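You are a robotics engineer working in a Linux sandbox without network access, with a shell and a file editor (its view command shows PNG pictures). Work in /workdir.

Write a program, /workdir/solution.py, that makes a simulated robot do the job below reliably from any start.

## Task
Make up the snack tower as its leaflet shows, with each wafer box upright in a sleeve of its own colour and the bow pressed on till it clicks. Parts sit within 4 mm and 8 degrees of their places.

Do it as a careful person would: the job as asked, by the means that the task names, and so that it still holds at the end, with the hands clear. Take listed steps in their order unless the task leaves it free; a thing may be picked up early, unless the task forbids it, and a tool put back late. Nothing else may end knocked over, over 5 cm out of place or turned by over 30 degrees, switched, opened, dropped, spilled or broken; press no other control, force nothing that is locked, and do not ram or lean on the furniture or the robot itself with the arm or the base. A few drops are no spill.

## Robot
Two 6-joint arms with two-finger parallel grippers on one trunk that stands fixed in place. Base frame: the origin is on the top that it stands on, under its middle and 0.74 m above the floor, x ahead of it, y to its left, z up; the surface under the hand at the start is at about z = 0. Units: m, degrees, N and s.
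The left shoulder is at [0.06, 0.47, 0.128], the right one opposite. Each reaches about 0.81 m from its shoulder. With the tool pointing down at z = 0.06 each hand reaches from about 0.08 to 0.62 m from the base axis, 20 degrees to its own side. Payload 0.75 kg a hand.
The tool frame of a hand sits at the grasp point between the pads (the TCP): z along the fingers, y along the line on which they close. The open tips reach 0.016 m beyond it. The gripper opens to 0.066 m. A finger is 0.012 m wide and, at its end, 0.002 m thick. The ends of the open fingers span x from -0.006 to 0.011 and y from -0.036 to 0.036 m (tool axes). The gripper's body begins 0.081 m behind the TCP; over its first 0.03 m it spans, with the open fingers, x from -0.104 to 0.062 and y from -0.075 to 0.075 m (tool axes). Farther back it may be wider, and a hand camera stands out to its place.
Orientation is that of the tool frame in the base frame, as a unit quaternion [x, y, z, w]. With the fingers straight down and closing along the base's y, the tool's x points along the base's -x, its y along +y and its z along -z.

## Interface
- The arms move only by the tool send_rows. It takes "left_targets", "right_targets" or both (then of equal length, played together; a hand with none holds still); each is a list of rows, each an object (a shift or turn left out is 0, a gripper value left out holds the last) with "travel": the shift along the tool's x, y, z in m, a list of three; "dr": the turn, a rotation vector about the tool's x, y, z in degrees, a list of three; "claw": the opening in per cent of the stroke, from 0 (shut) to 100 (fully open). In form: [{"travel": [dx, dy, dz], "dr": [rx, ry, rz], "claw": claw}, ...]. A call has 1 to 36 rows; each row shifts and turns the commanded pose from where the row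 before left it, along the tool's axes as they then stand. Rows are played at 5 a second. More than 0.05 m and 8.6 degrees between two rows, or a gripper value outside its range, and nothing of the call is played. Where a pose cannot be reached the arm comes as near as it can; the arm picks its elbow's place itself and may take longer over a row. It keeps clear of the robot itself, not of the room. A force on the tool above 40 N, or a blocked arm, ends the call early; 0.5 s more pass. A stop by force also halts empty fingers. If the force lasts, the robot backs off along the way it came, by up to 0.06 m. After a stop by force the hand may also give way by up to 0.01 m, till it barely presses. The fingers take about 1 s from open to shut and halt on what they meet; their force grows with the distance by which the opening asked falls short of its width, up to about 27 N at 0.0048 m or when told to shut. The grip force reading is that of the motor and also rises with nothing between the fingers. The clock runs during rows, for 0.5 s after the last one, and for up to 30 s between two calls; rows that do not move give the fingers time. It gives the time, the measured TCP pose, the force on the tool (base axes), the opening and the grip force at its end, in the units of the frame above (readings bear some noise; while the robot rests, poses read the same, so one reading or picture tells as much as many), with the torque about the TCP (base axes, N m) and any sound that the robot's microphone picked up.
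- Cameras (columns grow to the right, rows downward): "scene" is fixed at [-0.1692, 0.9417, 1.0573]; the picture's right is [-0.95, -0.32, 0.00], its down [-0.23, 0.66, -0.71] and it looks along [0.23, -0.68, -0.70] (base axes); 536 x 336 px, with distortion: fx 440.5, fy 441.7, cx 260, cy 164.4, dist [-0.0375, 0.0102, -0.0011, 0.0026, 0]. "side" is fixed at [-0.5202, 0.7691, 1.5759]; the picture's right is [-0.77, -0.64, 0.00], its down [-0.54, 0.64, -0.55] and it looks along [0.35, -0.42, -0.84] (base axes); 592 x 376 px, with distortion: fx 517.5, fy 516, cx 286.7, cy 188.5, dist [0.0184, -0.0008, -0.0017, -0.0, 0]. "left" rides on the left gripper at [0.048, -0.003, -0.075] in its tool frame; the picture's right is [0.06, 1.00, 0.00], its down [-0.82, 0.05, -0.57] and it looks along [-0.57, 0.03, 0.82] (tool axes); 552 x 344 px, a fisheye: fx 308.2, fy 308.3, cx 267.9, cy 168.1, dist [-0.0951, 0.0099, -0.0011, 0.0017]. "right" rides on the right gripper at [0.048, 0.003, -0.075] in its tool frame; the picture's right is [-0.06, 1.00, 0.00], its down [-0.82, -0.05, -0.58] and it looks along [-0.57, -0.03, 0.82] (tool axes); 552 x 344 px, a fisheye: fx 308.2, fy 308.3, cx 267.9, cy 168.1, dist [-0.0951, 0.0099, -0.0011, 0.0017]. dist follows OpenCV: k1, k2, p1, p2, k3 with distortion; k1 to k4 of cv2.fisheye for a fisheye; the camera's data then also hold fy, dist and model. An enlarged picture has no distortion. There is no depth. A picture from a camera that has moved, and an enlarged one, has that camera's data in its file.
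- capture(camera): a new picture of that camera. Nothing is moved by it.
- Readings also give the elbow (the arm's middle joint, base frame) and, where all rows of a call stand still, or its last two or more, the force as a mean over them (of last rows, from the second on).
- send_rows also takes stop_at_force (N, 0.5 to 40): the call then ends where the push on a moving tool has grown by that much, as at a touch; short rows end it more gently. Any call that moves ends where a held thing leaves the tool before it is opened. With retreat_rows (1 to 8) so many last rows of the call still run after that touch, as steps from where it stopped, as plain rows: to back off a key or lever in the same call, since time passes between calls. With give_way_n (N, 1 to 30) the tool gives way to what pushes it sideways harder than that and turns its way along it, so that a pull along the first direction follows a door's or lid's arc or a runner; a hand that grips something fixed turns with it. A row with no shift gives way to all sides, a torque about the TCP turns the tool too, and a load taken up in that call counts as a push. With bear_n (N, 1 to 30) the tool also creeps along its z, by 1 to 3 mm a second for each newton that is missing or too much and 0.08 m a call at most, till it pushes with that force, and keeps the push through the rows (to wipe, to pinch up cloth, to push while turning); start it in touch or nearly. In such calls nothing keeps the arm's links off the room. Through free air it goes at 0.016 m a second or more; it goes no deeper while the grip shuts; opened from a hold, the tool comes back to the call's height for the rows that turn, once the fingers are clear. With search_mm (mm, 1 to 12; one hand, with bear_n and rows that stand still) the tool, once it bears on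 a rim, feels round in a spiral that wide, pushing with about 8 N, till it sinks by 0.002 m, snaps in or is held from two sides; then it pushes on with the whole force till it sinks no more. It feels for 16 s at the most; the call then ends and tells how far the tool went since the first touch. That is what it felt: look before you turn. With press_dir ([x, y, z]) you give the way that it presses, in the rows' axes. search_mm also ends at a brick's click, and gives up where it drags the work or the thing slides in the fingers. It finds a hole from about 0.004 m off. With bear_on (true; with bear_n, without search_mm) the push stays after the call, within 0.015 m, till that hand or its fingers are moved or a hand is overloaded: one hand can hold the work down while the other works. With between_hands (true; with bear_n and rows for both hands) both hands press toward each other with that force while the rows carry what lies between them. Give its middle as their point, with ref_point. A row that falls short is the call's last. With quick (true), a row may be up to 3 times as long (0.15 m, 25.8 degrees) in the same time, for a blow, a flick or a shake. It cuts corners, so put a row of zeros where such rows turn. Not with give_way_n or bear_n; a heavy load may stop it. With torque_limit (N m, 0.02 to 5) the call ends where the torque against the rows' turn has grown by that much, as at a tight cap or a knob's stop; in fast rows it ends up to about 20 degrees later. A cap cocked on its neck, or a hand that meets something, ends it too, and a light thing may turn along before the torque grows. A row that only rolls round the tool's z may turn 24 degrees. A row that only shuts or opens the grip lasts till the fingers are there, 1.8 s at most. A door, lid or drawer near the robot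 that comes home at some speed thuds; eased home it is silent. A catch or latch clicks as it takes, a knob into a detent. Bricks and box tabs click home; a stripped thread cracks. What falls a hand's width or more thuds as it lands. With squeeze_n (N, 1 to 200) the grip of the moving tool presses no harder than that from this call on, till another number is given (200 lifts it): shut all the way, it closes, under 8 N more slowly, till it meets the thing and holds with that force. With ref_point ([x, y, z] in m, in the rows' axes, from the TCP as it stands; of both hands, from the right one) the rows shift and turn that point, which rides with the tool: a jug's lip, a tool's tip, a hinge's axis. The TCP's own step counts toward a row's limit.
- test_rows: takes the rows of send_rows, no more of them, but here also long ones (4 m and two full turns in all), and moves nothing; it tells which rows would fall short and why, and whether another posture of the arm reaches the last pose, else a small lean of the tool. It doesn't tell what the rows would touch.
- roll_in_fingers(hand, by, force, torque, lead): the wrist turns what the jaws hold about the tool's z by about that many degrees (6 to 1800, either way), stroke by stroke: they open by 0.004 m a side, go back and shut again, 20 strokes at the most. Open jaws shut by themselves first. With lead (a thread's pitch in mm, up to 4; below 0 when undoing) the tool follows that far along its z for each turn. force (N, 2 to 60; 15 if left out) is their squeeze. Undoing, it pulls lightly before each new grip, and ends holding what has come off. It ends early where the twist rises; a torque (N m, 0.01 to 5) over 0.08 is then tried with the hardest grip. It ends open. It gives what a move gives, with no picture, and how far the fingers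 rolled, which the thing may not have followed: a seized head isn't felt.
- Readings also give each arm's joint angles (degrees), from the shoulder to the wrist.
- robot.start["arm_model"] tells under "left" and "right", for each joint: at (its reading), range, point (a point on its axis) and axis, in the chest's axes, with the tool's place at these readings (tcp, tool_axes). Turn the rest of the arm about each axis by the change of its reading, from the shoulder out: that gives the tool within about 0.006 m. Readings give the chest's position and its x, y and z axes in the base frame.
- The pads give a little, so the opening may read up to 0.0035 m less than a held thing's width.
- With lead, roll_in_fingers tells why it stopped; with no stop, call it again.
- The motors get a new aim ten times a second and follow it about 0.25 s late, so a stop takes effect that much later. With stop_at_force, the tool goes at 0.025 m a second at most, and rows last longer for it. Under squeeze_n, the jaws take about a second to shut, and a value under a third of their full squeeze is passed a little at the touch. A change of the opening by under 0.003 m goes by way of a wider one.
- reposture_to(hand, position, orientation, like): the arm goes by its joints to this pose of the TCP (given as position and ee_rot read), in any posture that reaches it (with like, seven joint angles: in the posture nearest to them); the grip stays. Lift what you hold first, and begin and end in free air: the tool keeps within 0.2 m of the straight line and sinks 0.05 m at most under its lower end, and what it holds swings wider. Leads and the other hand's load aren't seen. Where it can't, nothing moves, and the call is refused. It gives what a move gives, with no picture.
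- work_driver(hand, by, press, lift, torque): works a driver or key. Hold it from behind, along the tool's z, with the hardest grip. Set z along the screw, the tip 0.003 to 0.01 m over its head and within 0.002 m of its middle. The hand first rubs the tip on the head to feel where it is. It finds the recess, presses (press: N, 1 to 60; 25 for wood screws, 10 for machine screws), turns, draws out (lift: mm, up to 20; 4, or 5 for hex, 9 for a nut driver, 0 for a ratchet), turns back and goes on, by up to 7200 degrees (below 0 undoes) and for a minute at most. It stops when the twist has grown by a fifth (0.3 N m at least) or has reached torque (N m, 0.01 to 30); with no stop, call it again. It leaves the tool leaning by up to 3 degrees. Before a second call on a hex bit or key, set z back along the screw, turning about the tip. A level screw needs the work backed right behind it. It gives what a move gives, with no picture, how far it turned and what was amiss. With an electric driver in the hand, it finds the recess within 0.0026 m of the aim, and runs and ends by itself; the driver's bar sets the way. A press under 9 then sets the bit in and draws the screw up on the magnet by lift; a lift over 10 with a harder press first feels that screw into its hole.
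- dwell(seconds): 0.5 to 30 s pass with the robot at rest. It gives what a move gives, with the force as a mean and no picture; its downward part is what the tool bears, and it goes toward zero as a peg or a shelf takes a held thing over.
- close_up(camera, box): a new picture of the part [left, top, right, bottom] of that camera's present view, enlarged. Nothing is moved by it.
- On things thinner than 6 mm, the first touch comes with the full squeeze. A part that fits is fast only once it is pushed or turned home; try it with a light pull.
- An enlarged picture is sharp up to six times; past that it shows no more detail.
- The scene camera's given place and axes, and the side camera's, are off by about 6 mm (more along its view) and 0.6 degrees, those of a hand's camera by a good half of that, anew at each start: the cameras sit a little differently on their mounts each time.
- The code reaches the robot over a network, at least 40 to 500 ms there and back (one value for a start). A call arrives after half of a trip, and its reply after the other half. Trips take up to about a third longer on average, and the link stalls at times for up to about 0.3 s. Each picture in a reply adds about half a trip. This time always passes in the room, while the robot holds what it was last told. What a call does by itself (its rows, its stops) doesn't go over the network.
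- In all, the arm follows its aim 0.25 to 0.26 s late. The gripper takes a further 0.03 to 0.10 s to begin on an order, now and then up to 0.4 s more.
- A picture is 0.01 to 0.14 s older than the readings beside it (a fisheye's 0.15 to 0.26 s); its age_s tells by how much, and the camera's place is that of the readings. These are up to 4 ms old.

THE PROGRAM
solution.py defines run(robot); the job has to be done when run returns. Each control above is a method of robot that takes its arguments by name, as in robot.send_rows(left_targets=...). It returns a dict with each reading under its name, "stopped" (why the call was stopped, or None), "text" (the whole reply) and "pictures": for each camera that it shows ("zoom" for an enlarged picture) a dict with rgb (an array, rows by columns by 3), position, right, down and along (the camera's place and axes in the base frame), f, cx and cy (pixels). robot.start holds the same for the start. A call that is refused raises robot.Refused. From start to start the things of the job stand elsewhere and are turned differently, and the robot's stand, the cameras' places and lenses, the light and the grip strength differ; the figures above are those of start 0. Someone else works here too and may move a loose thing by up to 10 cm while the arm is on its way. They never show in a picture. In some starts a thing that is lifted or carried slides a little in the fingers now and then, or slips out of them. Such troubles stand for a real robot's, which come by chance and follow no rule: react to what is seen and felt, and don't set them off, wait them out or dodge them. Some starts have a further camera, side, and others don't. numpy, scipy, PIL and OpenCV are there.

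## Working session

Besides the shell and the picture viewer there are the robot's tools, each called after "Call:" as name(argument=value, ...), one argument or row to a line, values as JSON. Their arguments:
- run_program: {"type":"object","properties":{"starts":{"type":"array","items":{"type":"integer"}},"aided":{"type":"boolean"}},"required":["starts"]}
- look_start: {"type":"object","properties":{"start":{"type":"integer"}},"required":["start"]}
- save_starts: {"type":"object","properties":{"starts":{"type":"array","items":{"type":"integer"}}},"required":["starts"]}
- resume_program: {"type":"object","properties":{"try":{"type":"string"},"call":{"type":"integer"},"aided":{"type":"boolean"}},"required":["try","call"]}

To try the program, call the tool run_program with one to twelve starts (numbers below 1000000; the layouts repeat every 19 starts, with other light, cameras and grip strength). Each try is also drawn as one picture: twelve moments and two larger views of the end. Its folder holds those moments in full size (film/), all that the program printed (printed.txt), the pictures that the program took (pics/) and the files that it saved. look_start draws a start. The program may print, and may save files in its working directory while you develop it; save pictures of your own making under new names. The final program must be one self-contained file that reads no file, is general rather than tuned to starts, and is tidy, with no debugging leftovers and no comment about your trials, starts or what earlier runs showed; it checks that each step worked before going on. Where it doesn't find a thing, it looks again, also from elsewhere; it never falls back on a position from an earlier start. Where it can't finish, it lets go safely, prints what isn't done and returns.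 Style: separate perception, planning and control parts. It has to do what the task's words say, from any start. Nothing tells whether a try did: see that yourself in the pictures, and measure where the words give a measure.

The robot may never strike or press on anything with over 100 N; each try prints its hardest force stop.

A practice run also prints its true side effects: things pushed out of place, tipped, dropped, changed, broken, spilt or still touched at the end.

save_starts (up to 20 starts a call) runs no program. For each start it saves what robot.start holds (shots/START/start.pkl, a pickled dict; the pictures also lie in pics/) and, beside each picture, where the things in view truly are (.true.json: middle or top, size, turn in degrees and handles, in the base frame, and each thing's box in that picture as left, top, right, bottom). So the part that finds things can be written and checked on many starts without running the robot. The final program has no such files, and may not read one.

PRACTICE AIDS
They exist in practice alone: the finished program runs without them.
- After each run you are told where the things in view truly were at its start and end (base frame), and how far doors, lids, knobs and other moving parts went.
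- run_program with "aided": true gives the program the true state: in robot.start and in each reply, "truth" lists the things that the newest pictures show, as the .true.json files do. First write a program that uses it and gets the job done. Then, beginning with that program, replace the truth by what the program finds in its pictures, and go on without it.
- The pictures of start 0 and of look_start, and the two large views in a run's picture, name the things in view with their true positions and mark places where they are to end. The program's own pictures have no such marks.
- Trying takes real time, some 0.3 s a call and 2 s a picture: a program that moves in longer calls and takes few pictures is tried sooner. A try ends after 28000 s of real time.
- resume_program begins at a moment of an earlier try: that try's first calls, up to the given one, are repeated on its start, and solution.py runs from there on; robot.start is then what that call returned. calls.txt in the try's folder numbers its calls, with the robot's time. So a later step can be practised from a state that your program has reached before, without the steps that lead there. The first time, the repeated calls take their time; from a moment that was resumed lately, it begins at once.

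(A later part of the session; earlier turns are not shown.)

```bash
cd /workdir && cat src/a_geometry.py src/b_kit.py src/c_robot.py
```

```text
import itertools
from dataclasses import dataclass, replace
from functools import cached_property

import cv2
import numpy as np
from scipy import ndimage
from scipy.optimize import least_squares
from scipy.spatial.transform import Rotation

# ======================================================================
# Geometry helpers
# ======================================================================

DEG = np.pi / 180
UP = np.array([0.0, 0.0, 1.0])


def rot_x(a):
    c, s = np.cos(a), np.sin(a)
    return np.array([[1, 0, 0], [0, c, -s], [0, s, c]])


def rot_y(a):
    c, s = np.cos(a), np.sin(a)
    return np.array([[c, 0, s], [0, 1, 0], [-s, 0, c]])


def rot_z(a):
    c, s = np.cos(a), np.sin(a)
    return np.array([[c, -s, 0], [s, c, 0], [0, 0, 1]])


def rot_exp(vector):
    return cv2.Rodrigues(np.array(vector, float))[0]


def rot_log(R):
    return Rotation.from_matrix(R).as_rotvec()


def pose(p=(0, 0, 0), R=None):
    T = np.eye(4)
    T[:3, 3] = p
    if R is not None:
        T[:3, :3] = R
    return T


def inverse(T):
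    return pose(-T[:3, :3].T @ T[:3, 3], T[:3, :3].T)


def apply(T, points):
    return np.asarray(points) @ T[:3, :3].T + T[:3, 3]


def nudged(T, step):
    """T shifted by step[:3] and turned about its own origin by step[3:], in the outer axes."""
    return pose(T[:3, 3] + step[:3], rot_exp(step[3:]) @ T[:3, :3])


def shifted(T, shift):
    return pose(T[:3, 3] + shift, T[:3, :3])


def step_between(A, B):
    return np.r_[B[:3, 3] - A[:3, 3], rot_log(B[:3, :3] @ A[:3, :3].T)]


def unit(v):
    v = np.asarray(v, float)
    return v / (np.linalg.norm(v, axis=-1, keepdims=True) + 1e-12)


def norm(v):
    return float(np.linalg.norm(v))


def heading(v):
    return float(np.arctan2(v[1], v[0]))


def wrapped(angle, period=2 * np.pi):
    return (angle + period / 2) % period - period / 2


def grid(*axes):
    return np.stack(np.meshgrid(*axes, indexing="ij"), -1).reshape(-1, len(axes))


def spread_over(half, spacing):
    """Middles of equal cells that cover -half to half."""
    count = max(2, round(2 * half / spacing))
    return half * ((2 * np.arange(count) + 1) / count - 1)


def joined(pieces):
    return [np.concatenate(column) for column in zip(*pieces)]


def segment(a, b):
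    """Sample points along a straight line, with its direction at each."""
    a, b = np.array(a, float), np.array(b, float)
    count = int(np.clip(norm(b - a) / 0.004, 1, 16))
    return a + np.outer((np.arange(count) + 0.5) / count, b - a), np.tile(unit(b - a), (count, 1))


def circle(radius, height):
    """Sample points along a level circle, with its direction at each."""
    a = np.linspace(0, 2 * np.pi, int(np.clip(radius / 0.0007, 12, 72)), endpoint=False)
    return np.c_[radius * np.cos(a), radius * np.sin(a), 0 * a + height], np.c_[-np.sin(a), np.cos(a), 0 * a]


# ======================================================================
# Models: the parts of the kit
# ======================================================================

GREEN, ORANGE, PURPLE, RED, PINK, GOLD, WOOD, BLACK, GREY, ANY = range(10)


@dataclass
class Solid:
    """A block or a cylinder of one colour; with a wall it is an open sleeve or ring."""

    colour: int
    frame: np.ndarray
    half: np.ndarray
    round: bool = False
    wall: float = 0.0

    def moved(self, T):
        return replace(self, frame=T @ self.frame)

    def hit(self, eye, rays):
        """How far each ray runs before it meets the solid (inf where it misses)."""
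        origin, rays = apply(inverse(self.frame), eye), rays @ self.frame[:3, :3] + 1e-12
        middle, spread = -origin[2] / rays[:, 2], self.half[2] / np.abs(rays[:, 2])
        enter, leave = self._crossing(origin, rays, self.half)
        enter, leave = np.maximum(enter, middle - spread), np.minimum(leave, middle + spread)
        if self.wall:
            hole_enter, hole_leave = self._crossing(origin, rays, self.half - self.wall)
            enter = np.where((hole_enter < enter) & (enter < hole_leave), hole_leave, enter)
        return np.where((0 < enter) & (enter < leave), enter, np.inf)

    def _crossing(self, origin, rays, half):
        if self.round:
            a, b = (rays[:, :2] ** 2).sum(1), rays[:, :2] @ origin[:2]
            square = b * b - a * (origin[:2] @ origin[:2] - half[0] ** 2)
            root = np.sign(square) * np.sqrt(np.abs(square))
            return (-b - root) / a, (-b + root) / a
        middle, spread = -origin[:2] / rays[:, :2], half[:2] / np.abs(rays[:, :2])
        return (middle - spread).max(1), (middle + spread).min(1)

    def distance(self, points):
        """Signed distance of points from the solid, its hole taken as filled."""
        local = np.abs(apply(inverse(self.frame), points))
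        if self.round:
            local = np.stack([np.hypot(local[..., 0], local[..., 1]), 0 * local[..., 1], local[..., 2]], -1)
        excess = local - self.half * [1, 1e3 if self.round else 1, 1]
        return np.linalg.norm(np.maximum(excess, 0), axis=-1) + np.minimum(excess.max(-1), 0)

    def edges(self, eye):
        """Points along the edges and the outline as seen from the eye, with the edges' directions."""
        x, y, z = self.half
        levels = [(0, z), (0, -z)] + ([(self.wall, z)] if self.wall else [])
        if self.round:
            origin = apply(inverse(self.frame), eye)
            turn = np.arccos(min(0.9, x / (np.hypot(*origin[:2]) + 1e-9)))
            uprights = [(x * np.cos(a), x * np.sin(a)) for a in heading(origin) + np.array([-turn, turn])]
            pieces = [circle(x - inset, level) for inset, level in levels]
        else:
            signs = np.array([(1, 1), (-1, 1), (-1, -1), (1, -1), (1, 1)])
            uprights = signs[:4] * (x, y)
            pieces = [segment([*a * (x - inset, y - inset), level], [*b * (x - inset, y - inset), level])
                      for inset, level in levels for a, b in zip(signs, signs[1:])]
        pieces += [segment([*at, -z], [*at, z]) for at in uprights]
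        points, directions = joined(pieces)
        return apply(self.frame, points), directions @ self.frame[:3, :3].T

    def patches(self):
        """Points spread over the outer faces, each with its outward normal scaled by its area."""
        spacing = np.sqrt(np.prod(np.sort(self.half)[1:])) / 2.6
        ticks = [spread_over(h, spacing) for h in self.half]
        pieces = []
        for axis, sign in itertools.product([2] if self.round else range(3), (-1, 1)):
            face = grid(*[[sign * self.half[i]] if i == axis else ticks[i] for i in range(3)])
            area = 4 * self.half.prod() / self.half[axis] / len(face)
            if self.round:
                face = face[np.hypot(face[:, 0], face[:, 1]) < self.half[0]]
            if axis < 2 or not self.wall:
                pieces.append((face, np.tile(sign * area * np.eye(3)[axis], (len(face), 1))))
        if self.round:
            angle, height = grid(np.arange(12) * 30 * DEG, ticks[2]).T
            outward = np.c_[np.cos(angle), np.sin(angle), 0 * angle]
            area = 4 * np.pi * self.half[0] * self.half[2] / len(angle)
            pieces.append((outward * self.half[0] + np.outer(height, UP), outward * area))
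        points, normals = joined(pieces)
        return apply(self.frame, points), normals @ self.frame[:3, :3].T


def block(colour, size, bottom, top, at=(0, 0), yaw=0.0, wall=0.0):
    half = np.array([*size, top - bottom]) / 2
    return Solid(colour, pose([*at, (bottom + top) / 2], rot_z(yaw)), half, False, wall)


def cylinder(colour, diameter, bottom, top, at=(0, 0), wall=0.0):
    return replace(block(colour, (diameter, diameter), bottom, top, at, wall=wall), round=True)


def cast(solids, eye, rays):
    """Distance and colour of what each ray meets first."""
    distances = np.array([solid.hit(eye, rays) for solid in solids])
    colours = np.array([solid.colour for solid in solids])[distances.argmin(0)]
    nearest = distances.min(0)
    return nearest, np.where(np.isfinite(nearest), colours, ANY)


class Shape:
    """A rigid body made of solids; `marks` are those whose colour gives it away."""

    def __init__(self, name, solids, marks=None):
        self.name, self.solids = name, solids
        self.colour = solids[0].colour
        self.bottom = min(s.frame[2, 3] - s.half[2] for s in solids)
        self.top = max(s.frame[2, 3] + s.half[2] for s in solids)
        patches = [(*s.patches(), s.colour) for s in marks or solids]
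        self.points, self.normals, self.colours = joined([(p, n, np.full(len(p), c)) for p, n, c in patches])

    def at(self, T):
        return [solid.moved(T) for solid in self.solids]


def around(radius, angle):
    return radius * np.cos(angle), radius * np.sin(angle)


BOARD_TOP = 0.009
DISC = 0.006
SLEEVE_TOP = DISC + 0.0257
POST_TOP = DISC + 0.1023
SLEEVES = [block((ORANGE, GREEN)[k % 2], (0.0235, 0.0518), DISC, SLEEVE_TOP, around(0.0644, a), a, 0.0027)
           for k, a in enumerate((30 + 60 * np.arange(6)) * DEG)]
POST = cylinder(PINK, 0.054, DISC, POST_TOP)
BASE = Shape("tower base", [cylinder(GOLD, 0.196, 0, DISC), POST, *SLEEVES], [POST, *SLEEVES])
PEG = Shape("peg", [block(WOOD, (0.0196, 0.0196), POST_TOP, 0.119)])

RINGS = [cylinder(PINK, 0.03, DISC, 0.024, around(0.047, a), 0.002) for a in (45 + 90 * np.arange(4)) * DEG]
TIER_POST = block(PINK, (0.03, 0.03), DISC, 0.056)
TIER = Shape("upper tier", [cylinder(GOLD, 0.156, 0, DISC), TIER_POST, *RINGS, cylinder(WOOD, 0.008, 0.056, 0.073)],
             [TIER_POST, *RINGS])

GREEN_BOX = Shape("green box", [block(GREEN, (0.016, 0.044), -0.0475, 0.0475)])
ORANGE_BOX = Shape("orange box", [block(ORANGE, (0.016, 0.044), -0.0475, 0.0475)])
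TUBE = Shape("tube", [cylinder(PURPLE, 0.022, -0.038, 0.038)])


# ======================================================================
# Models: the robot
# ======================================================================

SIDES = {"left": 1, "right": -1}
UPPER_ARM, FOREARM, HAND = np.hypot(0.3, 0.06), 0.3, 0.2
ELBOW_BEND = np.arctan2(0.06, 0.3)
LOWEST = np.radians([-170, -100, 22, -170, 12, -170])
HIGHEST = np.radians([170, 66, 172, 170, 122, 170])
STROKE = 0.066

# Outline of one finger as its hand's camera sees it, from the inner base round the tip (y from the pad).
FINGER_OUTLINE = np.array([[-22.65, 6.15, -45], [-0.6, 0.1, 16], [9.7, 0.15, 16], [17.35, 19.95, -25],
                           [25, 30, -42], [22, 34, -62], [-20, 34, -66], [-24, 6, -62]]) / 1000


def shoulder(side):
    return np.array([0.06, 0.47 * SIDES[side], 0.128])


def arm_points(side, q):
    """Elbow, wrist and tool orientation at the joint angles q."""
    turned = rot_z(q[0])
    forearm = turned @ rot_y(q[1] + q[2])
    elbow = shoulder(side) + turned @ rot_y(q[1] + ELBOW_BEND)[:, 2] * UPPER_ARM
    return elbow, elbow + forearm[:, 2] * FOREARM, forearm @ rot_z(q[3]) @ rot_y(q[4]) @ rot_z(q[5])


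def tool_pose(side, q):
    _, wrist, R = arm_points(side, q)
    return pose(wrist + R[:, 2] * HAND, R)


def joints_for(side, T):
    """Joint angles for a tool pose, elbow up; a pose out of reach gives the stretched arm."""
    wrist = T[:3, 3] - T[:3, 2] * HAND - shoulder(side)
    bend = np.arccos(np.clip((wrist @ wrist - UPPER_ARM ** 2 - FOREARM ** 2) / (2 * UPPER_ARM * FOREARM), -1, 1))
    lean = (np.arctan2(np.hypot(*wrist[:2]), wrist[2])
            - np.arctan2(FOREARM * np.sin(bend), UPPER_ARM + FOREARM * np.cos(bend)))
    M = (rot_z(heading(wrist)) @ rot_y(lean + bend)).T @ T[:3, :3]
    return np.array([heading(wrist), lean - ELBOW_BEND, bend + ELBOW_BEND, np.arctan2(M[1, 2], M[0, 2]),
                     np.arccos(np.clip(M[2, 2], -1, 1)), np.arctan2(M[2, 1], -M[2, 0])])


def within_limits(q):
    return bool(np.all((LOWEST < q) & (q < HIGHEST)))


def pointing_down(yaw=0.0, tilt=0.0):
    """Fingers down and the camera looking along yaw; a negative tilt swings the fingertips that way."""
    return rot_z(yaw) @ np.diag([-1.0, 1.0, -1.0]) @ rot_y(tilt)


def finger_outlines(opening):
    return [(FINGER_OUTLINE + [0, opening / 2, 0]) * [1, sign, 1] for sign in (1, -1)]
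```

```bash
cd /workdir && cat src/d_vision.py src/e_calibration.py
```

```text
# ======================================================================
# Perception: pictures, colours and fitting shapes to them
# ======================================================================

# Hue (degrees) and saturation of each colour, once the table top is balanced to grey.
COLOUR_RANGES = {
    GREEN: ((70, 170), (0.20, 2)),
    ORANGE: ((8, 28), (0.55, 2)),
    PURPLE: ((245, 300), (0.20, 2)),
    RED: ((338, 368), (0.60, 2)),
    PINK: ((305, 362), (0.22, 0.66)),
    GOLD: ((37, 66), (0.55, 2)),
    WOOD: ((26, 48), (0.28, 0.64)),
    GREY: ((-180, 540), (-1, 0.17)),
}


def band(value, low, high, softness):
    return np.clip(np.minimum(value - low, high - value) / softness + 0.5, 0, 1)


def colour_shares(rgb):
    """For each pixel, how well it matches each colour (0 to 1)."""
    hue, saturation, value = cv2.split(cv2.cvtColor(rgb, cv2.COLOR_RGB2HSV))
    shares = np.zeros((*hue.shape, ANY + 1), np.float32)
    lit = band(value * saturation, 0.035, 2, 0.03)
    for colour, ((low, high), saturations) in COLOUR_RANGES.items():
        middle = (low + high) / 2
        match = band(wrapped(hue - middle, 360) + middle, low, high, 4) * band(saturation, *saturations, 0.1)
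        shares[..., colour] = match * (band(value, 0.25, 2, 0.1) if colour == GREY else lit)
    shares[..., BLACK] = band(value, -1, 0.33, 0.15) * band(value * saturation, -1, 0.07, 0.04)
    return shares


def white_balance(pictures):
    """Channel gains that turn the colourless parts of the pictures grey."""
    pixels = np.concatenate([p["rgb"][::4, ::4].reshape(-1, 3) for p in pictures]).astype(np.float32)
    pixels = pixels[(pixels.max(1) > 90) & (pixels.max(1) < 235)]
    gains = np.ones(3, np.float32)
    for limit in (0.3, 0.2, 0.15):
        balanced = pixels * gains
        grey = pixels[np.ptp(balanced, axis=1) < limit * balanced.max(1)]
        gains = 1 / np.median(grey / grey.mean(1, keepdims=True), axis=0)
    return gains


def small_holes(mask):
    """The holes in a mask that are smaller than the blob around them, as print on a coloured face is."""
    filled = ndimage.binary_fill_holes(mask)
    labels, count = ndimage.label(filled)
    solid = ndimage.mean(mask, labels, np.arange(count + 1)) > 0.5
    return filled & solid[labels]


def camera_pose(picture):
    u, _, vt = np.linalg.svd(np.array([picture["right"], picture["down"], picture["along"]]).T)
    return pose(picture["position"], u @ vt)


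class View:
    """A hand camera's picture with its pose; what the fingers cover counts as not seen."""

    def __init__(self, picture, gains, tool, mount, opening):
        self.picture, self.f = picture, picture["f"]
        self.tool, self.pose = tool, tool @ mount
        raw = picture["rgb"]
        rgb = cv2.GaussianBlur(np.clip(raw * gains / 255, 0, 1).astype(np.float32), (0, 0), 0.6)
        self.lab = cv2.cvtColor(rgb, cv2.COLOR_RGB2Lab)
        self.shares = colour_shares(rgb)
        self.glare = ndimage.binary_opening(raw.min(2) > 205, iterations=2)
        covered = np.uint8(ndimage.binary_opening(raw.max(2) < 4, iterations=3))
        for outline in finger_outlines(opening) if opening is not None else []:
            points = np.concatenate([np.linspace(a, b, 8) for a, b in zip(outline, np.roll(outline, 1, 0))])
            cv2.fillPoly(covered, [self.project(apply(tool, points)).round().astype(np.int32)], 1)
        self.seen = cv2.dilate(covered, np.ones((7, 7), np.uint8)) == 0
        self.seen[[0, 1, -2, -1]] = self.seen[:, [0, 1, -2, -1]] = False

    @cached_property
    def evidence(self):
        """For each pixel and colour: 1 where it shows, -1 where the ground shows, near 0 where that is hidden."""
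        shares = self.shares.copy()
        for colour in (GREEN, ORANGE, PURPLE, RED):
            closed = cv2.morphologyEx(shares[..., colour], cv2.MORPH_CLOSE, np.ones((5, 5), np.uint8))
            shares[..., colour] = np.maximum(closed, small_holes(closed > 0.5))
        screen = np.maximum(shares[..., [GREEN, ORANGE, PURPLE, RED, PINK, BLACK]].max(2) * 0.6, self.glare * 0.8)
        evidence = shares - (1 - shares) * (1 - screen[..., None])
        return cv2.GaussianBlur(evidence, (0, 0), 1.2) * self.seen[..., None]

    @property
    def eye(self):
        return self.pose[:3, 3]

    def project(self, points):
        return self.pixels(apply(inverse(self.pose), points))

    def pixels(self, local):
        """Pixel coordinates of points given in the camera's own axes."""
        p = self.picture
        x, y, z = local[..., 0], local[..., 1], local[..., 2]
        if p.get("model") == "fisheye":
            radius = np.sqrt(x * x + y * y) + 1e-9
            angle = np.arctan2(radius, z)
            square, (k1, k2, k3, k4) = np.minimum(angle * angle, 2), p["dist"]
            scale = angle * (1 + square * (k1 + square * (k2 + square * (k3 + square * k4)))) / radius
        else:
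            scale = 1 / np.maximum(z, 1e-3)
        return np.stack([p["f"] * scale * x + p["cx"], p.get("fy", p["f"]) * scale * y + p["cy"]], -1)

    def index(self, pixels):
        """Rows and columns of the nearest pixels; points outside land on the unseen border."""
        height, width = self.seen.shape
        return (np.clip(pixels[..., 1] + 0.5, 0, height - 1).astype(np.intp),
                np.clip(pixels[..., 0] + 0.5, 0, width - 1).astype(np.intp))


@dataclass
class Fit:
    pose: np.ndarray
    quality: float
    samples: int
    information: np.ndarray


def shape_edges(shape, others=()):
    """A source of edges for fit_edges: those of a shape that show past itself and other solids."""
    def edges(view, T):
        solids = shape.at(T)
        points, directions = joined([solid.edges(view.eye) for solid in solids])
        distance, rays = np.linalg.norm(points - view.eye, axis=1), unit(points - view.eye)
        aside = unit(np.cross(rays, directions)) * 1.5 / view.f
        depth, colours = cast(solids + list(others), view.eye, np.concatenate([rays, rays - aside, rays + aside]))
        shows = depth[:len(rays)] > distance - 0.0006
        return points[shows], directions[shows], colours.reshape(3, -1)[1:].T[shows]
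    return edges


def finger_edges(opening):
    """A source of edges for fit_edges: the straight sides and the tips of both fingers."""
    def edges(view, T):
        pieces = []
        for outline, colours in zip(finger_outlines(opening), ([ANY, BLACK], [BLACK, ANY])):
            points, directions = joined([segment(a, b) for a, b in zip(outline[:3], outline[1:4])])
            pieces.append((apply(T, points), directions @ T[:3, :3].T, np.tile(colours, (len(points), 1))))
        return joined(pieces)
    return edges


def trace_edges(view, points, directions, colours, origin, span):
    """Searches across each model edge for picture edges with the right colours on both sides.

    Gives their offsets (pixels), their strengths, and how a pose step about origin shifts the model edge.
    """
    distance = np.linalg.norm(points - view.eye, axis=1, keepdims=True)
    across = unit(np.cross(points - view.eye, directions))
    at = view.project(points)
    step = view.project(points + across * distance / view.f) - at
    ticks = np.arange(-span - 2, span + 2.1, 0.5)
    path = (at[:, None] + ticks[:, None] * step[:, None]).astype(np.float32)
    rows, columns = view.index(path)
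    profile = cv2.remap(view.lab, path[..., 0], path[..., 1], cv2.INTER_LINEAR)
    slope = np.linalg.norm(profile[:, 2:] - profile[:, :-2], axis=2)
    before, peak, after = slope[:, 2:-4], slope[:, 3:-3], slope[:, 4:-2]
    offsets = ticks[4:-4] + 0.25 * np.clip((before - after) / np.minimum(before - 2 * peak + after, -1e-6), -1, 1)
    strength = (peak >= before) * (peak > after) * peak ** 2 / (peak ** 2 + 2.5 ** 2)
    for side, window in enumerate((np.s_[:, :-8], np.s_[:, 8:])):
        own, other = colours[:, side, None], colours[:, 1 - side, None]
        pixel = rows[window], columns[window]
        foreign = 1 - 0.85 * view.shares[(*pixel, other)]
        strength *= view.seen[pixel] * np.where((own == ANY) | (own == GOLD), foreign,
                                                0.25 + 0.75 * view.shares[(*pixel, own)])
    shows = view.seen[view.index(at)]
    jacobian = np.c_[across, np.cross(points - origin, across)] * view.f / distance
    return offsets[shows], strength[shows], jacobian[shows], (colours[:, 0] != colours[:, 1])[shows]


def fit_edges(edges, T, views, spread, spans=(8, 4, 2), prior=None):
    """Refines a pose till the model's edges lie on the pictures' edges.

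    spread is the doubt about the prior pose (T if none is given): three shifts and three turns.
    """
    prior, stiffness = T if prior is None else prior, np.diag(1 / np.square(spread))
    for span in spans:
        sources = [(view, *edges(view, T)) for view in views]
        traces = [trace_edges(*source, T[:3, 3], span) for source in sources if len(source[1])]
        if not sum(len(trace[0]) for trace in traces):
            return Fit(T, 0.0, 0, stiffness)
        offsets, strength, jacobian, telling = joined(traces)
        step, away = np.zeros(6), step_between(prior, T)
        for width in np.geomspace(span / 2, max(0.6, span / 6), 7):
            misses = offsets - (jacobian @ step)[:, None]
            votes = strength * np.exp(-0.5 * (misses / width) ** 2)
            total = votes.sum(1) + 0.08
            information = jacobian.T @ (jacobian * (votes.sum(1) / total)[:, None]) / max(1.0, width) ** 2
            pull = jacobian.T @ ((votes * misses).sum(1) / total) / max(1.0, width) ** 2
            step += np.linalg.solve(information + stiffness, pull - stiffness @ (away + step))
        T = nudged(T, step)
    support = (strength * np.exp(-0.5 * (offsets - (jacobian @ step)[:, None]) ** 2)).max(1)
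    return Fit(T, float(support[telling].sum() / (telling.sum() + 1)), int(telling.sum()), information + stiffness)


def doubt(shift, turn, height=None, tilt=None):
    """A spread for fit_edges from metres and degrees; height and tilt may be known better than the rest."""
    tilt = turn if tilt is None else tilt
    return np.array([shift, shift, shift if height is None else height, tilt * DEG, tilt * DEG, turn * DEG])


def coverage(shape, poses, views):
    """For each pose: the evidence for the shape's colours over its outline, and the area that is in view."""
    gain, area = np.zeros(len(poses)), np.zeros(len(poses))
    points, normals = np.float32(shape.points), np.float32(shape.normals)
    for view in views:
        M = np.float32(inverse(view.pose) @ poses)
        local = points @ M[:, :3, :3].transpose(0, 2, 1) + M[:, None, :3, 3]
        eye = -np.einsum("nij,ni->nj", M[:, :3, :3], M[:, :3, 3])
        facing = np.maximum(eye @ normals.T - (points * normals).sum(1), 0) / np.linalg.norm(eye, axis=1)[:, None]
        pixel = view.index(view.pixels(local))
        gain += (facing * view.evidence[(*pixel, shape.colours)]).sum(1)
        area += (facing * view.seen[pixel]).sum(1)
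    return gain, area


def nudged_many(T, steps):
    poses = np.tile(T, (len(steps), 1, 1))
    poses[:, :3, 3] += steps[:, :3]
    poses[:, :3, :3] = Rotation.from_rotvec(steps[:, 3:]).as_matrix() @ T[:3, :3]
    return poses


def climb(shape, T, views, spread, rounds=6, count=60):
    """Improves a pose by random search on its coverage; gives the pose and that coverage."""
    random = np.random.default_rng(0)
    for scale in np.geomspace(1, 0.2, rounds):
        steps = random.normal(size=(count, 6)) * spread * scale
        steps[0] = 0
        order = np.argsort(-coverage(shape, nudged_many(T, steps), views)[0])
        poses = nudged_many(T, np.array([steps[order[0]], steps[order[:count // 10]].mean(0)]))
        gains = coverage(shape, poses, views)[0]
        T = poses[gains.argmax()]
    return T, gains.max()


def level_poses(xs, ys, z, yaws):
    steps = grid(xs, ys, [z], [0], [0], yaws)
    return nudged_many(np.eye(4), steps)


def best_of(shape, poses, views):
    gains = np.concatenate([coverage(shape, part, views)[0] for part in np.array_split(poses, len(poses) // 400 + 1)])
    return poses[gains.argmax()]


# ======================================================================
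# Perception: where the hands and their cameras truly are
# ======================================================================

OFFSET_DOUBT = np.radians([1.5, 1.0, 1.0, 3.5, 2.0, 2.5])
SHIFT_DOUBT = 0.005
VIEW_DOUBT = doubt(0.0012, 0.45)


class Trouble(Exception):
    """A step did not work; the message says what was seen or felt."""


@dataclass
class Shot:
    """A picture with the joint angles that were read and the opening of the fingers."""

    picture: dict
    joints: np.ndarray
    opening: float


class HandEye:
    """Turns an arm's readings and pictures into true poses and views."""

    def __init__(self, side, mount):
        self.side, self.mount = side, mount
        self.offsets, self.gains = np.zeros(6), np.ones(3)

    def view(self, shot):
        tool = tool_pose(self.side, shot.joints + self.offsets)
        return View(shot.picture, self.gains, tool, self.mount, shot.opening)

    def learn_mount(self, shots):
        """Finds the camera's place on the hand from where the open fingers show."""
        self.gains = white_balance([shot.picture for shot in shots])
        views = [View(shot.picture, self.gains, np.eye(4), self.mount, None) for shot in shots[::2]]
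        fit = fit_edges(finger_edges(shots[0].opening), np.eye(4), views, doubt(0.004, 0.25), (40, 28, 18, 10, 5, 2))
        if fit.quality < 0.35:
            raise Trouble(f"the {self.side} camera does not show its fingers")
        self.mount = inverse(fit.pose) @ self.mount


def search_base(view):
    """The tower base's rough pose from one view, with nothing known about it."""
    post = Shape("post", [POST])
    T = best_of(post, level_poses(np.arange(0.08, 0.5, 0.01), np.arange(-0.2, 0.2, 0.01), BOARD_TOP, [0]), [view])
    near = np.array([-0.008, 0, 0.008])
    return best_of(BASE, level_poses(T[0, 3] + near, T[1, 3] + near, BOARD_TOP, np.arange(0, 120, 8) * DEG), [view])


def sight_base(view, guess, shift):
    """Fits the tower base in a view whose own pose may be off by some degrees."""
    rough, _ = climb(BASE, guess, [view], doubt(shift, 3, 0.002, 1), rounds=8)
    return fit_edges(shape_edges(BASE), rough, [view], doubt(0.02, 4), (10, 7, 5, 3, 2))


def solve_offsets(hands, sightings, base):
    """Sets the joint offsets with which all sightings show the base at one place; gives that place."""
    def unpack(x):
        return dict(zip(hands, x[4:].reshape(-1, 6))), pose(x[:3], rot_z(x[3]))

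    def errors(x):
        offsets, T = unpack(x)
        parts = [weight @ step_between(T, tool_pose(side, joints + offsets[side]) @ in_tool)
                 for side, joints, in_tool, weight in sightings]
        for side, offset in offsets.items():
            usual = joints_for(side, pose([0.28, 0.2 * SIDES[side], 0.1], pointing_down()))
            shift = (tool_pose(side, usual + offset) - tool_pose(side, usual))[:3, 3]
            parts += [offset / OFFSET_DOUBT, shift / SHIFT_DOUBT]
        return np.concatenate([*parts, [(x[2] - BOARD_TOP) / 0.0005]])

    first = np.concatenate([base[:3, 3], [heading(base[:, 0])], *(hand.offsets for hand in hands.values())])
    offsets, base = unpack(least_squares(errors, first, loss="soft_l1", f_scale=2, x_scale=0.01).x)
    for side, hand in hands.items():
        hand.offsets = offsets[side]
    return base


def calibrate(hands, shots):
    """Learns both arms' errors from their shots of the tower base; gives the base's pose."""
    sightings, base = [], None
    for side, hand in hands.items():
        hand.learn_mount(shots[side])
        waiting = list(shots[side])
        for shot in shots[side] * 2:
            if not any(shot is other for other in waiting):
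                continue
            view, own = hand.view(shot), sum(entry[0] == side for entry in sightings)
            if own:
                fit = sight_base(view, base, 0.015 / own)
            else:
                guess = search_base(view)
                if base is not None:
                    turn = heading(base[:, 0]) + wrapped(heading(guess[:, 0]) - heading(base[:, 0]), 120 * DEG)
                    guess = pose(guess[:3, 3], rot_z(turn))
                fit = sight_base(view, guess, 0.004)
            LOG.append((side, round(fit.quality, 2), fit.samples, view, fit))
            if fit.quality > 0.42 and fit.samples > 300:
                covariance = 4 * np.linalg.inv(fit.information) + np.diag(VIEW_DOUBT ** 2)
                weight = np.linalg.inv(np.linalg.cholesky(covariance))
                sightings.append((side, shot.joints, inverse(view.tool) @ fit.pose, weight))
                base = solve_offsets(hands, sightings, fit.pose if base is None else base)
                waiting = [other for other in waiting if other is not shot]
        if len(shots[side]) - len(waiting) < 2:
            raise Trouble(f"the {side} camera does not find the tower base")
    return base
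LOG=[]
```

```bash
cd /workdir && cat dev.py data.py t_cal.py t_dims.py vis.py devlib.py
```

```text
import glob,pickle,time,sys
for f in sorted(glob.glob('/workdir/src/[a-y]_*.py')): exec(compile(open(f).read(),f,'exec'))
from data import *
from vis import sheet
np.set_printoptions(linewidth=200,suppress=True,precision=2)
def rpose(r,h): return pose(r[h+'_position'],Rotation.from_quat(r[h+'_ee_rot']).as_matrix())
def draw(view,srcs,sc=1.5,im=None,col=(255,255,0)):
    if im is None: im=cv2.resize(np.ascontiguousarray(view.picture['rgb'][:,:,::-1]),None,fx=sc,fy=sc,interpolation=cv2.INTER_CUBIC)
    for e,T in srcs:
        P,D,_=e(view,T)
        if not len(P): continue
        k=view.seen[view.index(view.project(P))]; P=P[k];D=D[k]
        for a,b in zip(view.project(P-D*9e-4),view.project(P+D*9e-4)): cv2.line(im,tuple((((a+.5)*sc-.5)*16).astype(int)),tuple((((b+.5)*sc-.5)*16).astype(int)),col,1,cv2.LINE_AA,4)
    return im
MM=np.r_[[1e3]*3,[1/DEG]*3]
import devlib
NOM={h:pose([.048,-.003*SIDES[h],-.074],rot_exp(np.radians(r))) for h,r in (('left',[-28.09,-26.41,83.65]),('right',[-26.85,-28.51,90.21]))}
def survey_shots(s):
    log,mv=survey(s); out={}
    for h in SIDES:
        qs=[m[3] for m in mv if m[0]==h][-8:-1]
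        out[h]=[(e['pic'],joints_for(h,devlib.fk(h,q))) for e,q in zip([e for e in log if e['cam']==h],qs)]
    return out
def refine_dims(build,g,items,names,rounds=5,span=3,fixed=()):
    """items: [view,pose]; build(g)->Shape"""
    g=np.array(g,float)
    for it in range(rounds):
        S=build(g); n=len(g); A=np.diag([1e12 if k in fixed else 1/.003**2 for k in names]); b=np.zeros(n); Q=[]
        Sd=[build(g+1e-7*v) for v in np.eye(n)]
        for item in items:
            v=item[0]; f=fit_edges(shape_edges(S),item[1],[v],doubt(.01,3),(span*2,span)); item[1]=T=f.pose; Q.append(f.quality)
            allp=lambda S:joined([s.edges(v.eye) for s in S.at(T)])[0]
            P0=allp(S); P,D,C=shape_edges(S)(v,T); idx=np.array([np.abs(P0-p).sum(1).argmin() for p in P]); sh=v.seen[v.index(v.project(P))]
            off,st,jac,_=trace_edges(v,P,D,C,T[:3,3],span); vt=st*np.exp(-.5*(off/(span/2))**2); k=vt.argmax(1); r=off[np.arange(len(k)),k]; w=vt.max(1)
            cols=[]
            for s in Sd:
                P1=allp(s); cols.append((((P1-P0)/1e-7)[idx][sh]*jac[:,:3]).sum(1) if len(P1)==len(P0) else 0*r)
            J=np.c_[np.array(cols).T,jac]; H=J.T@(J*w[:,None]); gg=J.T@(w*r); H[n:,n:]+=np.diag(1/doubt(.01,3)**2); K=H[:n,n:]@np.linalg.inv(H[n:,n:]); A+=H[:n,:n]-K@H[n:,:n]; b+=gg[:n]-K@gg[n:]
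        g=g+np.linalg.solve(A,b); print(' '.join('%s %.2f'%(k,x*1e3) for k,x in zip(names,g)),'q %.3f'%np.mean(Q))
    return g
def survey_views(s):
    cal=pickle.load(open('/workdir/cal.pkl','rb')); hands={h:HandEye(h,NOM[h]) for h in SIDES}
    for h in SIDES: vars(hands[h]).update(cal[s][0][h])
    return [hands[h].view(Shot(p,q,.066)) for h,v in survey_shots(s).items() for p,q in v],cal[s][1]
def mosaic(views,T,xs,ys):
    P=apply(T,grid(xs,ys,[0])); ims=[]
    for v in views:
        u=v.project(P).astype(np.float32); im=cv2.remap(v.picture['rgb'].astype(np.float32),u[:,0].reshape(len(xs),-1),u[:,1].reshape(len(xs),-1),cv2.INTER_LINEAR)
        im[~v.seen[v.index(u)].reshape(len(xs),-1)]=np.nan; ims.append(im)
    return np.nan_to_num(np.nanmedian(ims,0)).astype(np.uint8)[:,:,::-1].copy()
import pickle,glob,json,os
SURVEYS=[19,20,21,22,23,24,25,26,28,29,30,31,34,36]
def survey(s):
    for r in('011','010'):
        f=f'/workdir/runs/{r}_start{s}/log.pkl'
        if os.path.exists(f): return pickle.load(open(f,'rb'))
def truth(s):
    th={}
    for f in sorted(glob.glob(f'/workdir/shots/{s%19}/pics/*.true.json')):
        for t in json.load(open(f))['things']: th[(t['name'],tuple(t['centre']))]=t
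    return list(th.values())
from dev import *
import dev
out={}
for s in map(int,sys.argv[1:]) if len(sys.argv)>1 else SURVEYS:
    t0=time.time(); dev.LOG.clear()
    shots={h:[Shot(p,q,.066) for p,q in v] for h,v in survey_shots(s).items()}; hands={h:HandEye(h,NOM[h]) for h in SIDES}
    try: B=calibrate(hands,shots)
    except Trouble as e: print(s,e,[l[:3] for l in dev.LOG]); continue
    t=[t for t in truth(s) if t['name']=='tower base'][0]
    print(s,'err',((B[:2,3]-t['centre'][:2])*1e3).round(1),round(B[2,3]*1e3,1),round(wrapped(heading(B[:,0])/DEG-t['yaw'],120),1),[np.degrees(h.offsets).round(1).tolist() for h in hands.values()],'%.0fs'%(time.time()-t0))
    print('    ',' '.join('%s%.2f/%d'%(l[0][0],l[1],l[2]) for l in dev.LOG))
    out[s]=(hands,B)
    if len(sys.argv)==2: cv2.imwrite('v/m.png',sheet([draw(l[3],[(shape_edges(BASE),l[4].pose)]) for l in dev.LOG[:6]],2,828,516))
if len(sys.argv)==1: pickle.dump({s:({h:vars(v) for h,v in a.items()},B) for s,(a,B) in out.items()},open('cal.pkl','wb'))
from dev import *
import dev
items=[];full=[]
for s in(0,8,14):
    L=pickle.load(open(f'runs/005_start{s}/log.pkl','rb'))
    mk=lambda z:{h:[Shot(e['pic'],joints_for(h,rpose(e['read'],h)),.066) for e in L if e['cam']==h and (e['tag']=='tower')==z] for h in SIDES}
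    hands={h:HandEye(h,NOM[h]) for h in SIDES}; B=calibrate(hands,mk(False))
    for z,dst in((True,items),(False,full)):
      for h in SIDES:
        for sh in mk(z)[h][::2]:
            v=hands[h].view(sh); dst.append([v,fit_edges(shape_edges(BASE),B,[v],doubt(.01,3),(16,10,6,3)).pose])
names='D disc R t w top wall pd pt'.split()
def build(g):
    D,disc,R,t,w,top,wall,pd,pt=g
    return Shape('',[cylinder(GOLD,D,0,disc),cylinder(PINK,pd,disc,pt)]+[block((ORANGE,GREEN)[k%2],(t,w),disc,top,around(R,a),a,wall) for k,a in enumerate((30+60*np.arange(6))*DEG)])
g0=[.196,.006,.064,.0241,.0525,.030,.002,.0541,.1081]
g=refine_dims(build,g0,items,names,fixed=('D',),span=4)
refine_dims(build,g,full,names,fixed=('D',),span=2,rounds=3)
cv2.imwrite('v/m.png',np.hstack([draw(items[i][0],[(shape_edges(build(g)),items[i][1])],2)[100:1000,150:1000] for i in (1,13)]))
import pickle,cv2,numpy as np
def sheet(ims,n,sz,h=None):
    ims=[cv2.resize(i,(sz,h or sz),interpolation=cv2.INTER_AREA) for i in ims]; ims+=[ims[0]*0]*(-len(ims)%n)
    return np.vstack([np.hstack(ims[i:i+n]) for i in range(0,len(ims),n)])
g=lambda e:e['pic']['rgb'][:,:,::-1]
import numpy as np, pickle, time
from scipy.spatial.transform import Rotation as Rot
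def pose(p,R):
    T=np.eye(4); T[:3,:3]=R; T[:3,3]=p; return T
def read_pose(r,h): return pose(r[h+'_position'],Rot.from_quat(r[h+'_ee_rot']).as_matrix())
def down(yaw=0,tilt=0):
    R=np.diag([-1.,1,-1])
    return Rot.from_euler('z',yaw,degrees=True).as_matrix()@R@Rot.from_euler('y',tilt,degrees=True).as_matrix()
def rows_between(A,B,step=0.04,ang=8):
    rv=Rot.from_matrix(A[:3,:3].T@B[:3,:3]).as_rotvec()
    n=int(max(1,np.ceil(np.linalg.norm(B[:3,3]-A[:3,3])/step),np.ceil(np.degrees(np.linalg.norm(rv))/ang)))
    rows=[];R=A[:3,:3].copy()
    for i in range(n):
        rows.append({'travel':(R.T@(B[:3,3]-A[:3,3])/n).tolist(),'dr':np.degrees(rv/n).tolist()})
        R=R@Rot.from_rotvec(rv/n).as_matrix()
    return rows
def diff(A,B):
    return np.round((B[:3,3]-A[:3,3])*1000,1),np.round(np.degrees(Rot.from_matrix(B[:3,:3]@A[:3,:3].T).as_rotvec()),2)
SH={'left':np.array([0.06,0.47,0.128]),'right':np.array([0.06,-0.47,0.128])}
SG={'left':-1.,'right':1.}
L1,L2,L3,A0=np.hypot(.3,.06),0.3,0.2,np.arctan2(.06,.3)
def rx(a): c,s=np.cos(a),np.sin(a); return np.array([[1,0,0],[0,c,-s],[0,s,c]])
def ry(a): c,s=np.cos(a),np.sin(a); return np.array([[c,0,s],[0,1,0],[-s,0,c]])
def rz(a): c,s=np.cos(a),np.sin(a); return np.array([[c,-s,0],[s,c,0],[0,0,1]])
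def q6(r,h): return np.radians(np.array(r[h+'_joint angles'])[[0,1,3,4,5,6]])
def fk(h,q):
    s=SG[h]; B=rz(s*q[0])
    e=SH[h]+B@ry(q[1]+A0)@[0,0,L1]
    F=B@ry(q[1]+q[2]); w=e+F@[0,0,L2]
    R=F@rz(s*q[3])@ry(q[4])@rz(s*q[5])
    return pose(w+R[:,2]*L3,R)
def ik(h,T):
    s=SG[h]; w=T[:3,3]-T[:3,2]*L3-SH[h]
    a=np.arctan2(w[1],w[0]); r=np.hypot(w[0],w[1]); d=np.hypot(r,w[2])
    c=(d*d-L1*L1-L2*L2)/(2*L1*L2)
    if abs(c)>1: return None
    b=np.arccos(c); u=np.arctan2(r,w[2])-np.arctan2(L2*np.sin(b),L1+L2*np.cos(b))
    M=(rz(a)@ry(u+b)).T@T[:3,:3]
    q=np.array([s*a,u-A0,b+A0,s*np.arctan2(M[1,2],M[0,2]),np.arccos(np.clip(M[2,2],-1,1)),s*np.arctan2(M[2,1],-M[2,0])])
    return q
LO=np.radians([-175,-104,2,-175,-105,-175]);HI=np.radians([175,70,178,175,126,175])
def ok(q): return q is not None and (q>LO+.03).all() and (q<HI-.03).all()
def rows_path(Ts):
    rows=[]
    for A,B in zip(Ts[:-1],Ts[1:]):
        rows.append({'travel':(A[:3,:3].T@(B[:3,3]-A[:3,3])).tolist(),'dr':np.degrees(Rot.from_matrix(A[:3,:3].T@B[:3,:3]).as_rotvec()).tolist()})
    return rows
def joint_path(h,A,B):
    qa,qb=ik(h,A),ik(h,B)
    for n in range(1,200):
        Ts=[fk(h,qa+(qb-qa)*i/n) for i in range(n+1)]; rows=rows_path(Ts)
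        if all(np.linalg.norm(r['travel'])<.045 and np.linalg.norm(r['dr'])<8.3 for r in rows): return Ts
def zoom_box(pic,P,rad):
    u=project(pic,np.array([P]))[0]; d=np.linalg.norm(np.array(P)-pic['position']); h=pic['f']*rad/d
    H,W=pic['rgb'].shape[:2]
    return [int(max(0,u[0]-h)),int(max(0,u[1]-h)),int(min(W,u[0]+h)),int(min(H,u[1]+h))]
def project(pic,P):
    X=(np.asarray(P)-pic['position'])@np.array([pic['right'],pic['down'],pic['along']]).T
    return proj_cam(pic,X)
def proj_cam(pic,X):
    m=pic.get('model')
    if m=='fisheye':
        r=np.hypot(X[:,0],X[:,1])+1e-12; t=np.arctan2(r,X[:,2]); k=pic['dist']; t2=t*t
        s=t*(1+t2*(k[0]+t2*(k[1]+t2*(k[2]+t2*k[3]))))/r; x,y=X[:,0]*s,X[:,1]*s
    else:
        x,y=X[:,0]/X[:,2],X[:,1]/X[:,2]
        if m=='radial':
            k1,k2,p1,p2,k3=pic['dist']; r2=x*x+y*y; s=1+r2*(k1+r2*(k2+r2*k3))
            x,y=x*s+2*p1*x*y+p2*(r2+2*x*x),y*s+p1*(r2+2*y*y)+2*p2*x*y
    return np.stack([pic['f']*x+pic['cx'],pic.get('fy',pic['f'])*y+pic['cy']],1)
```

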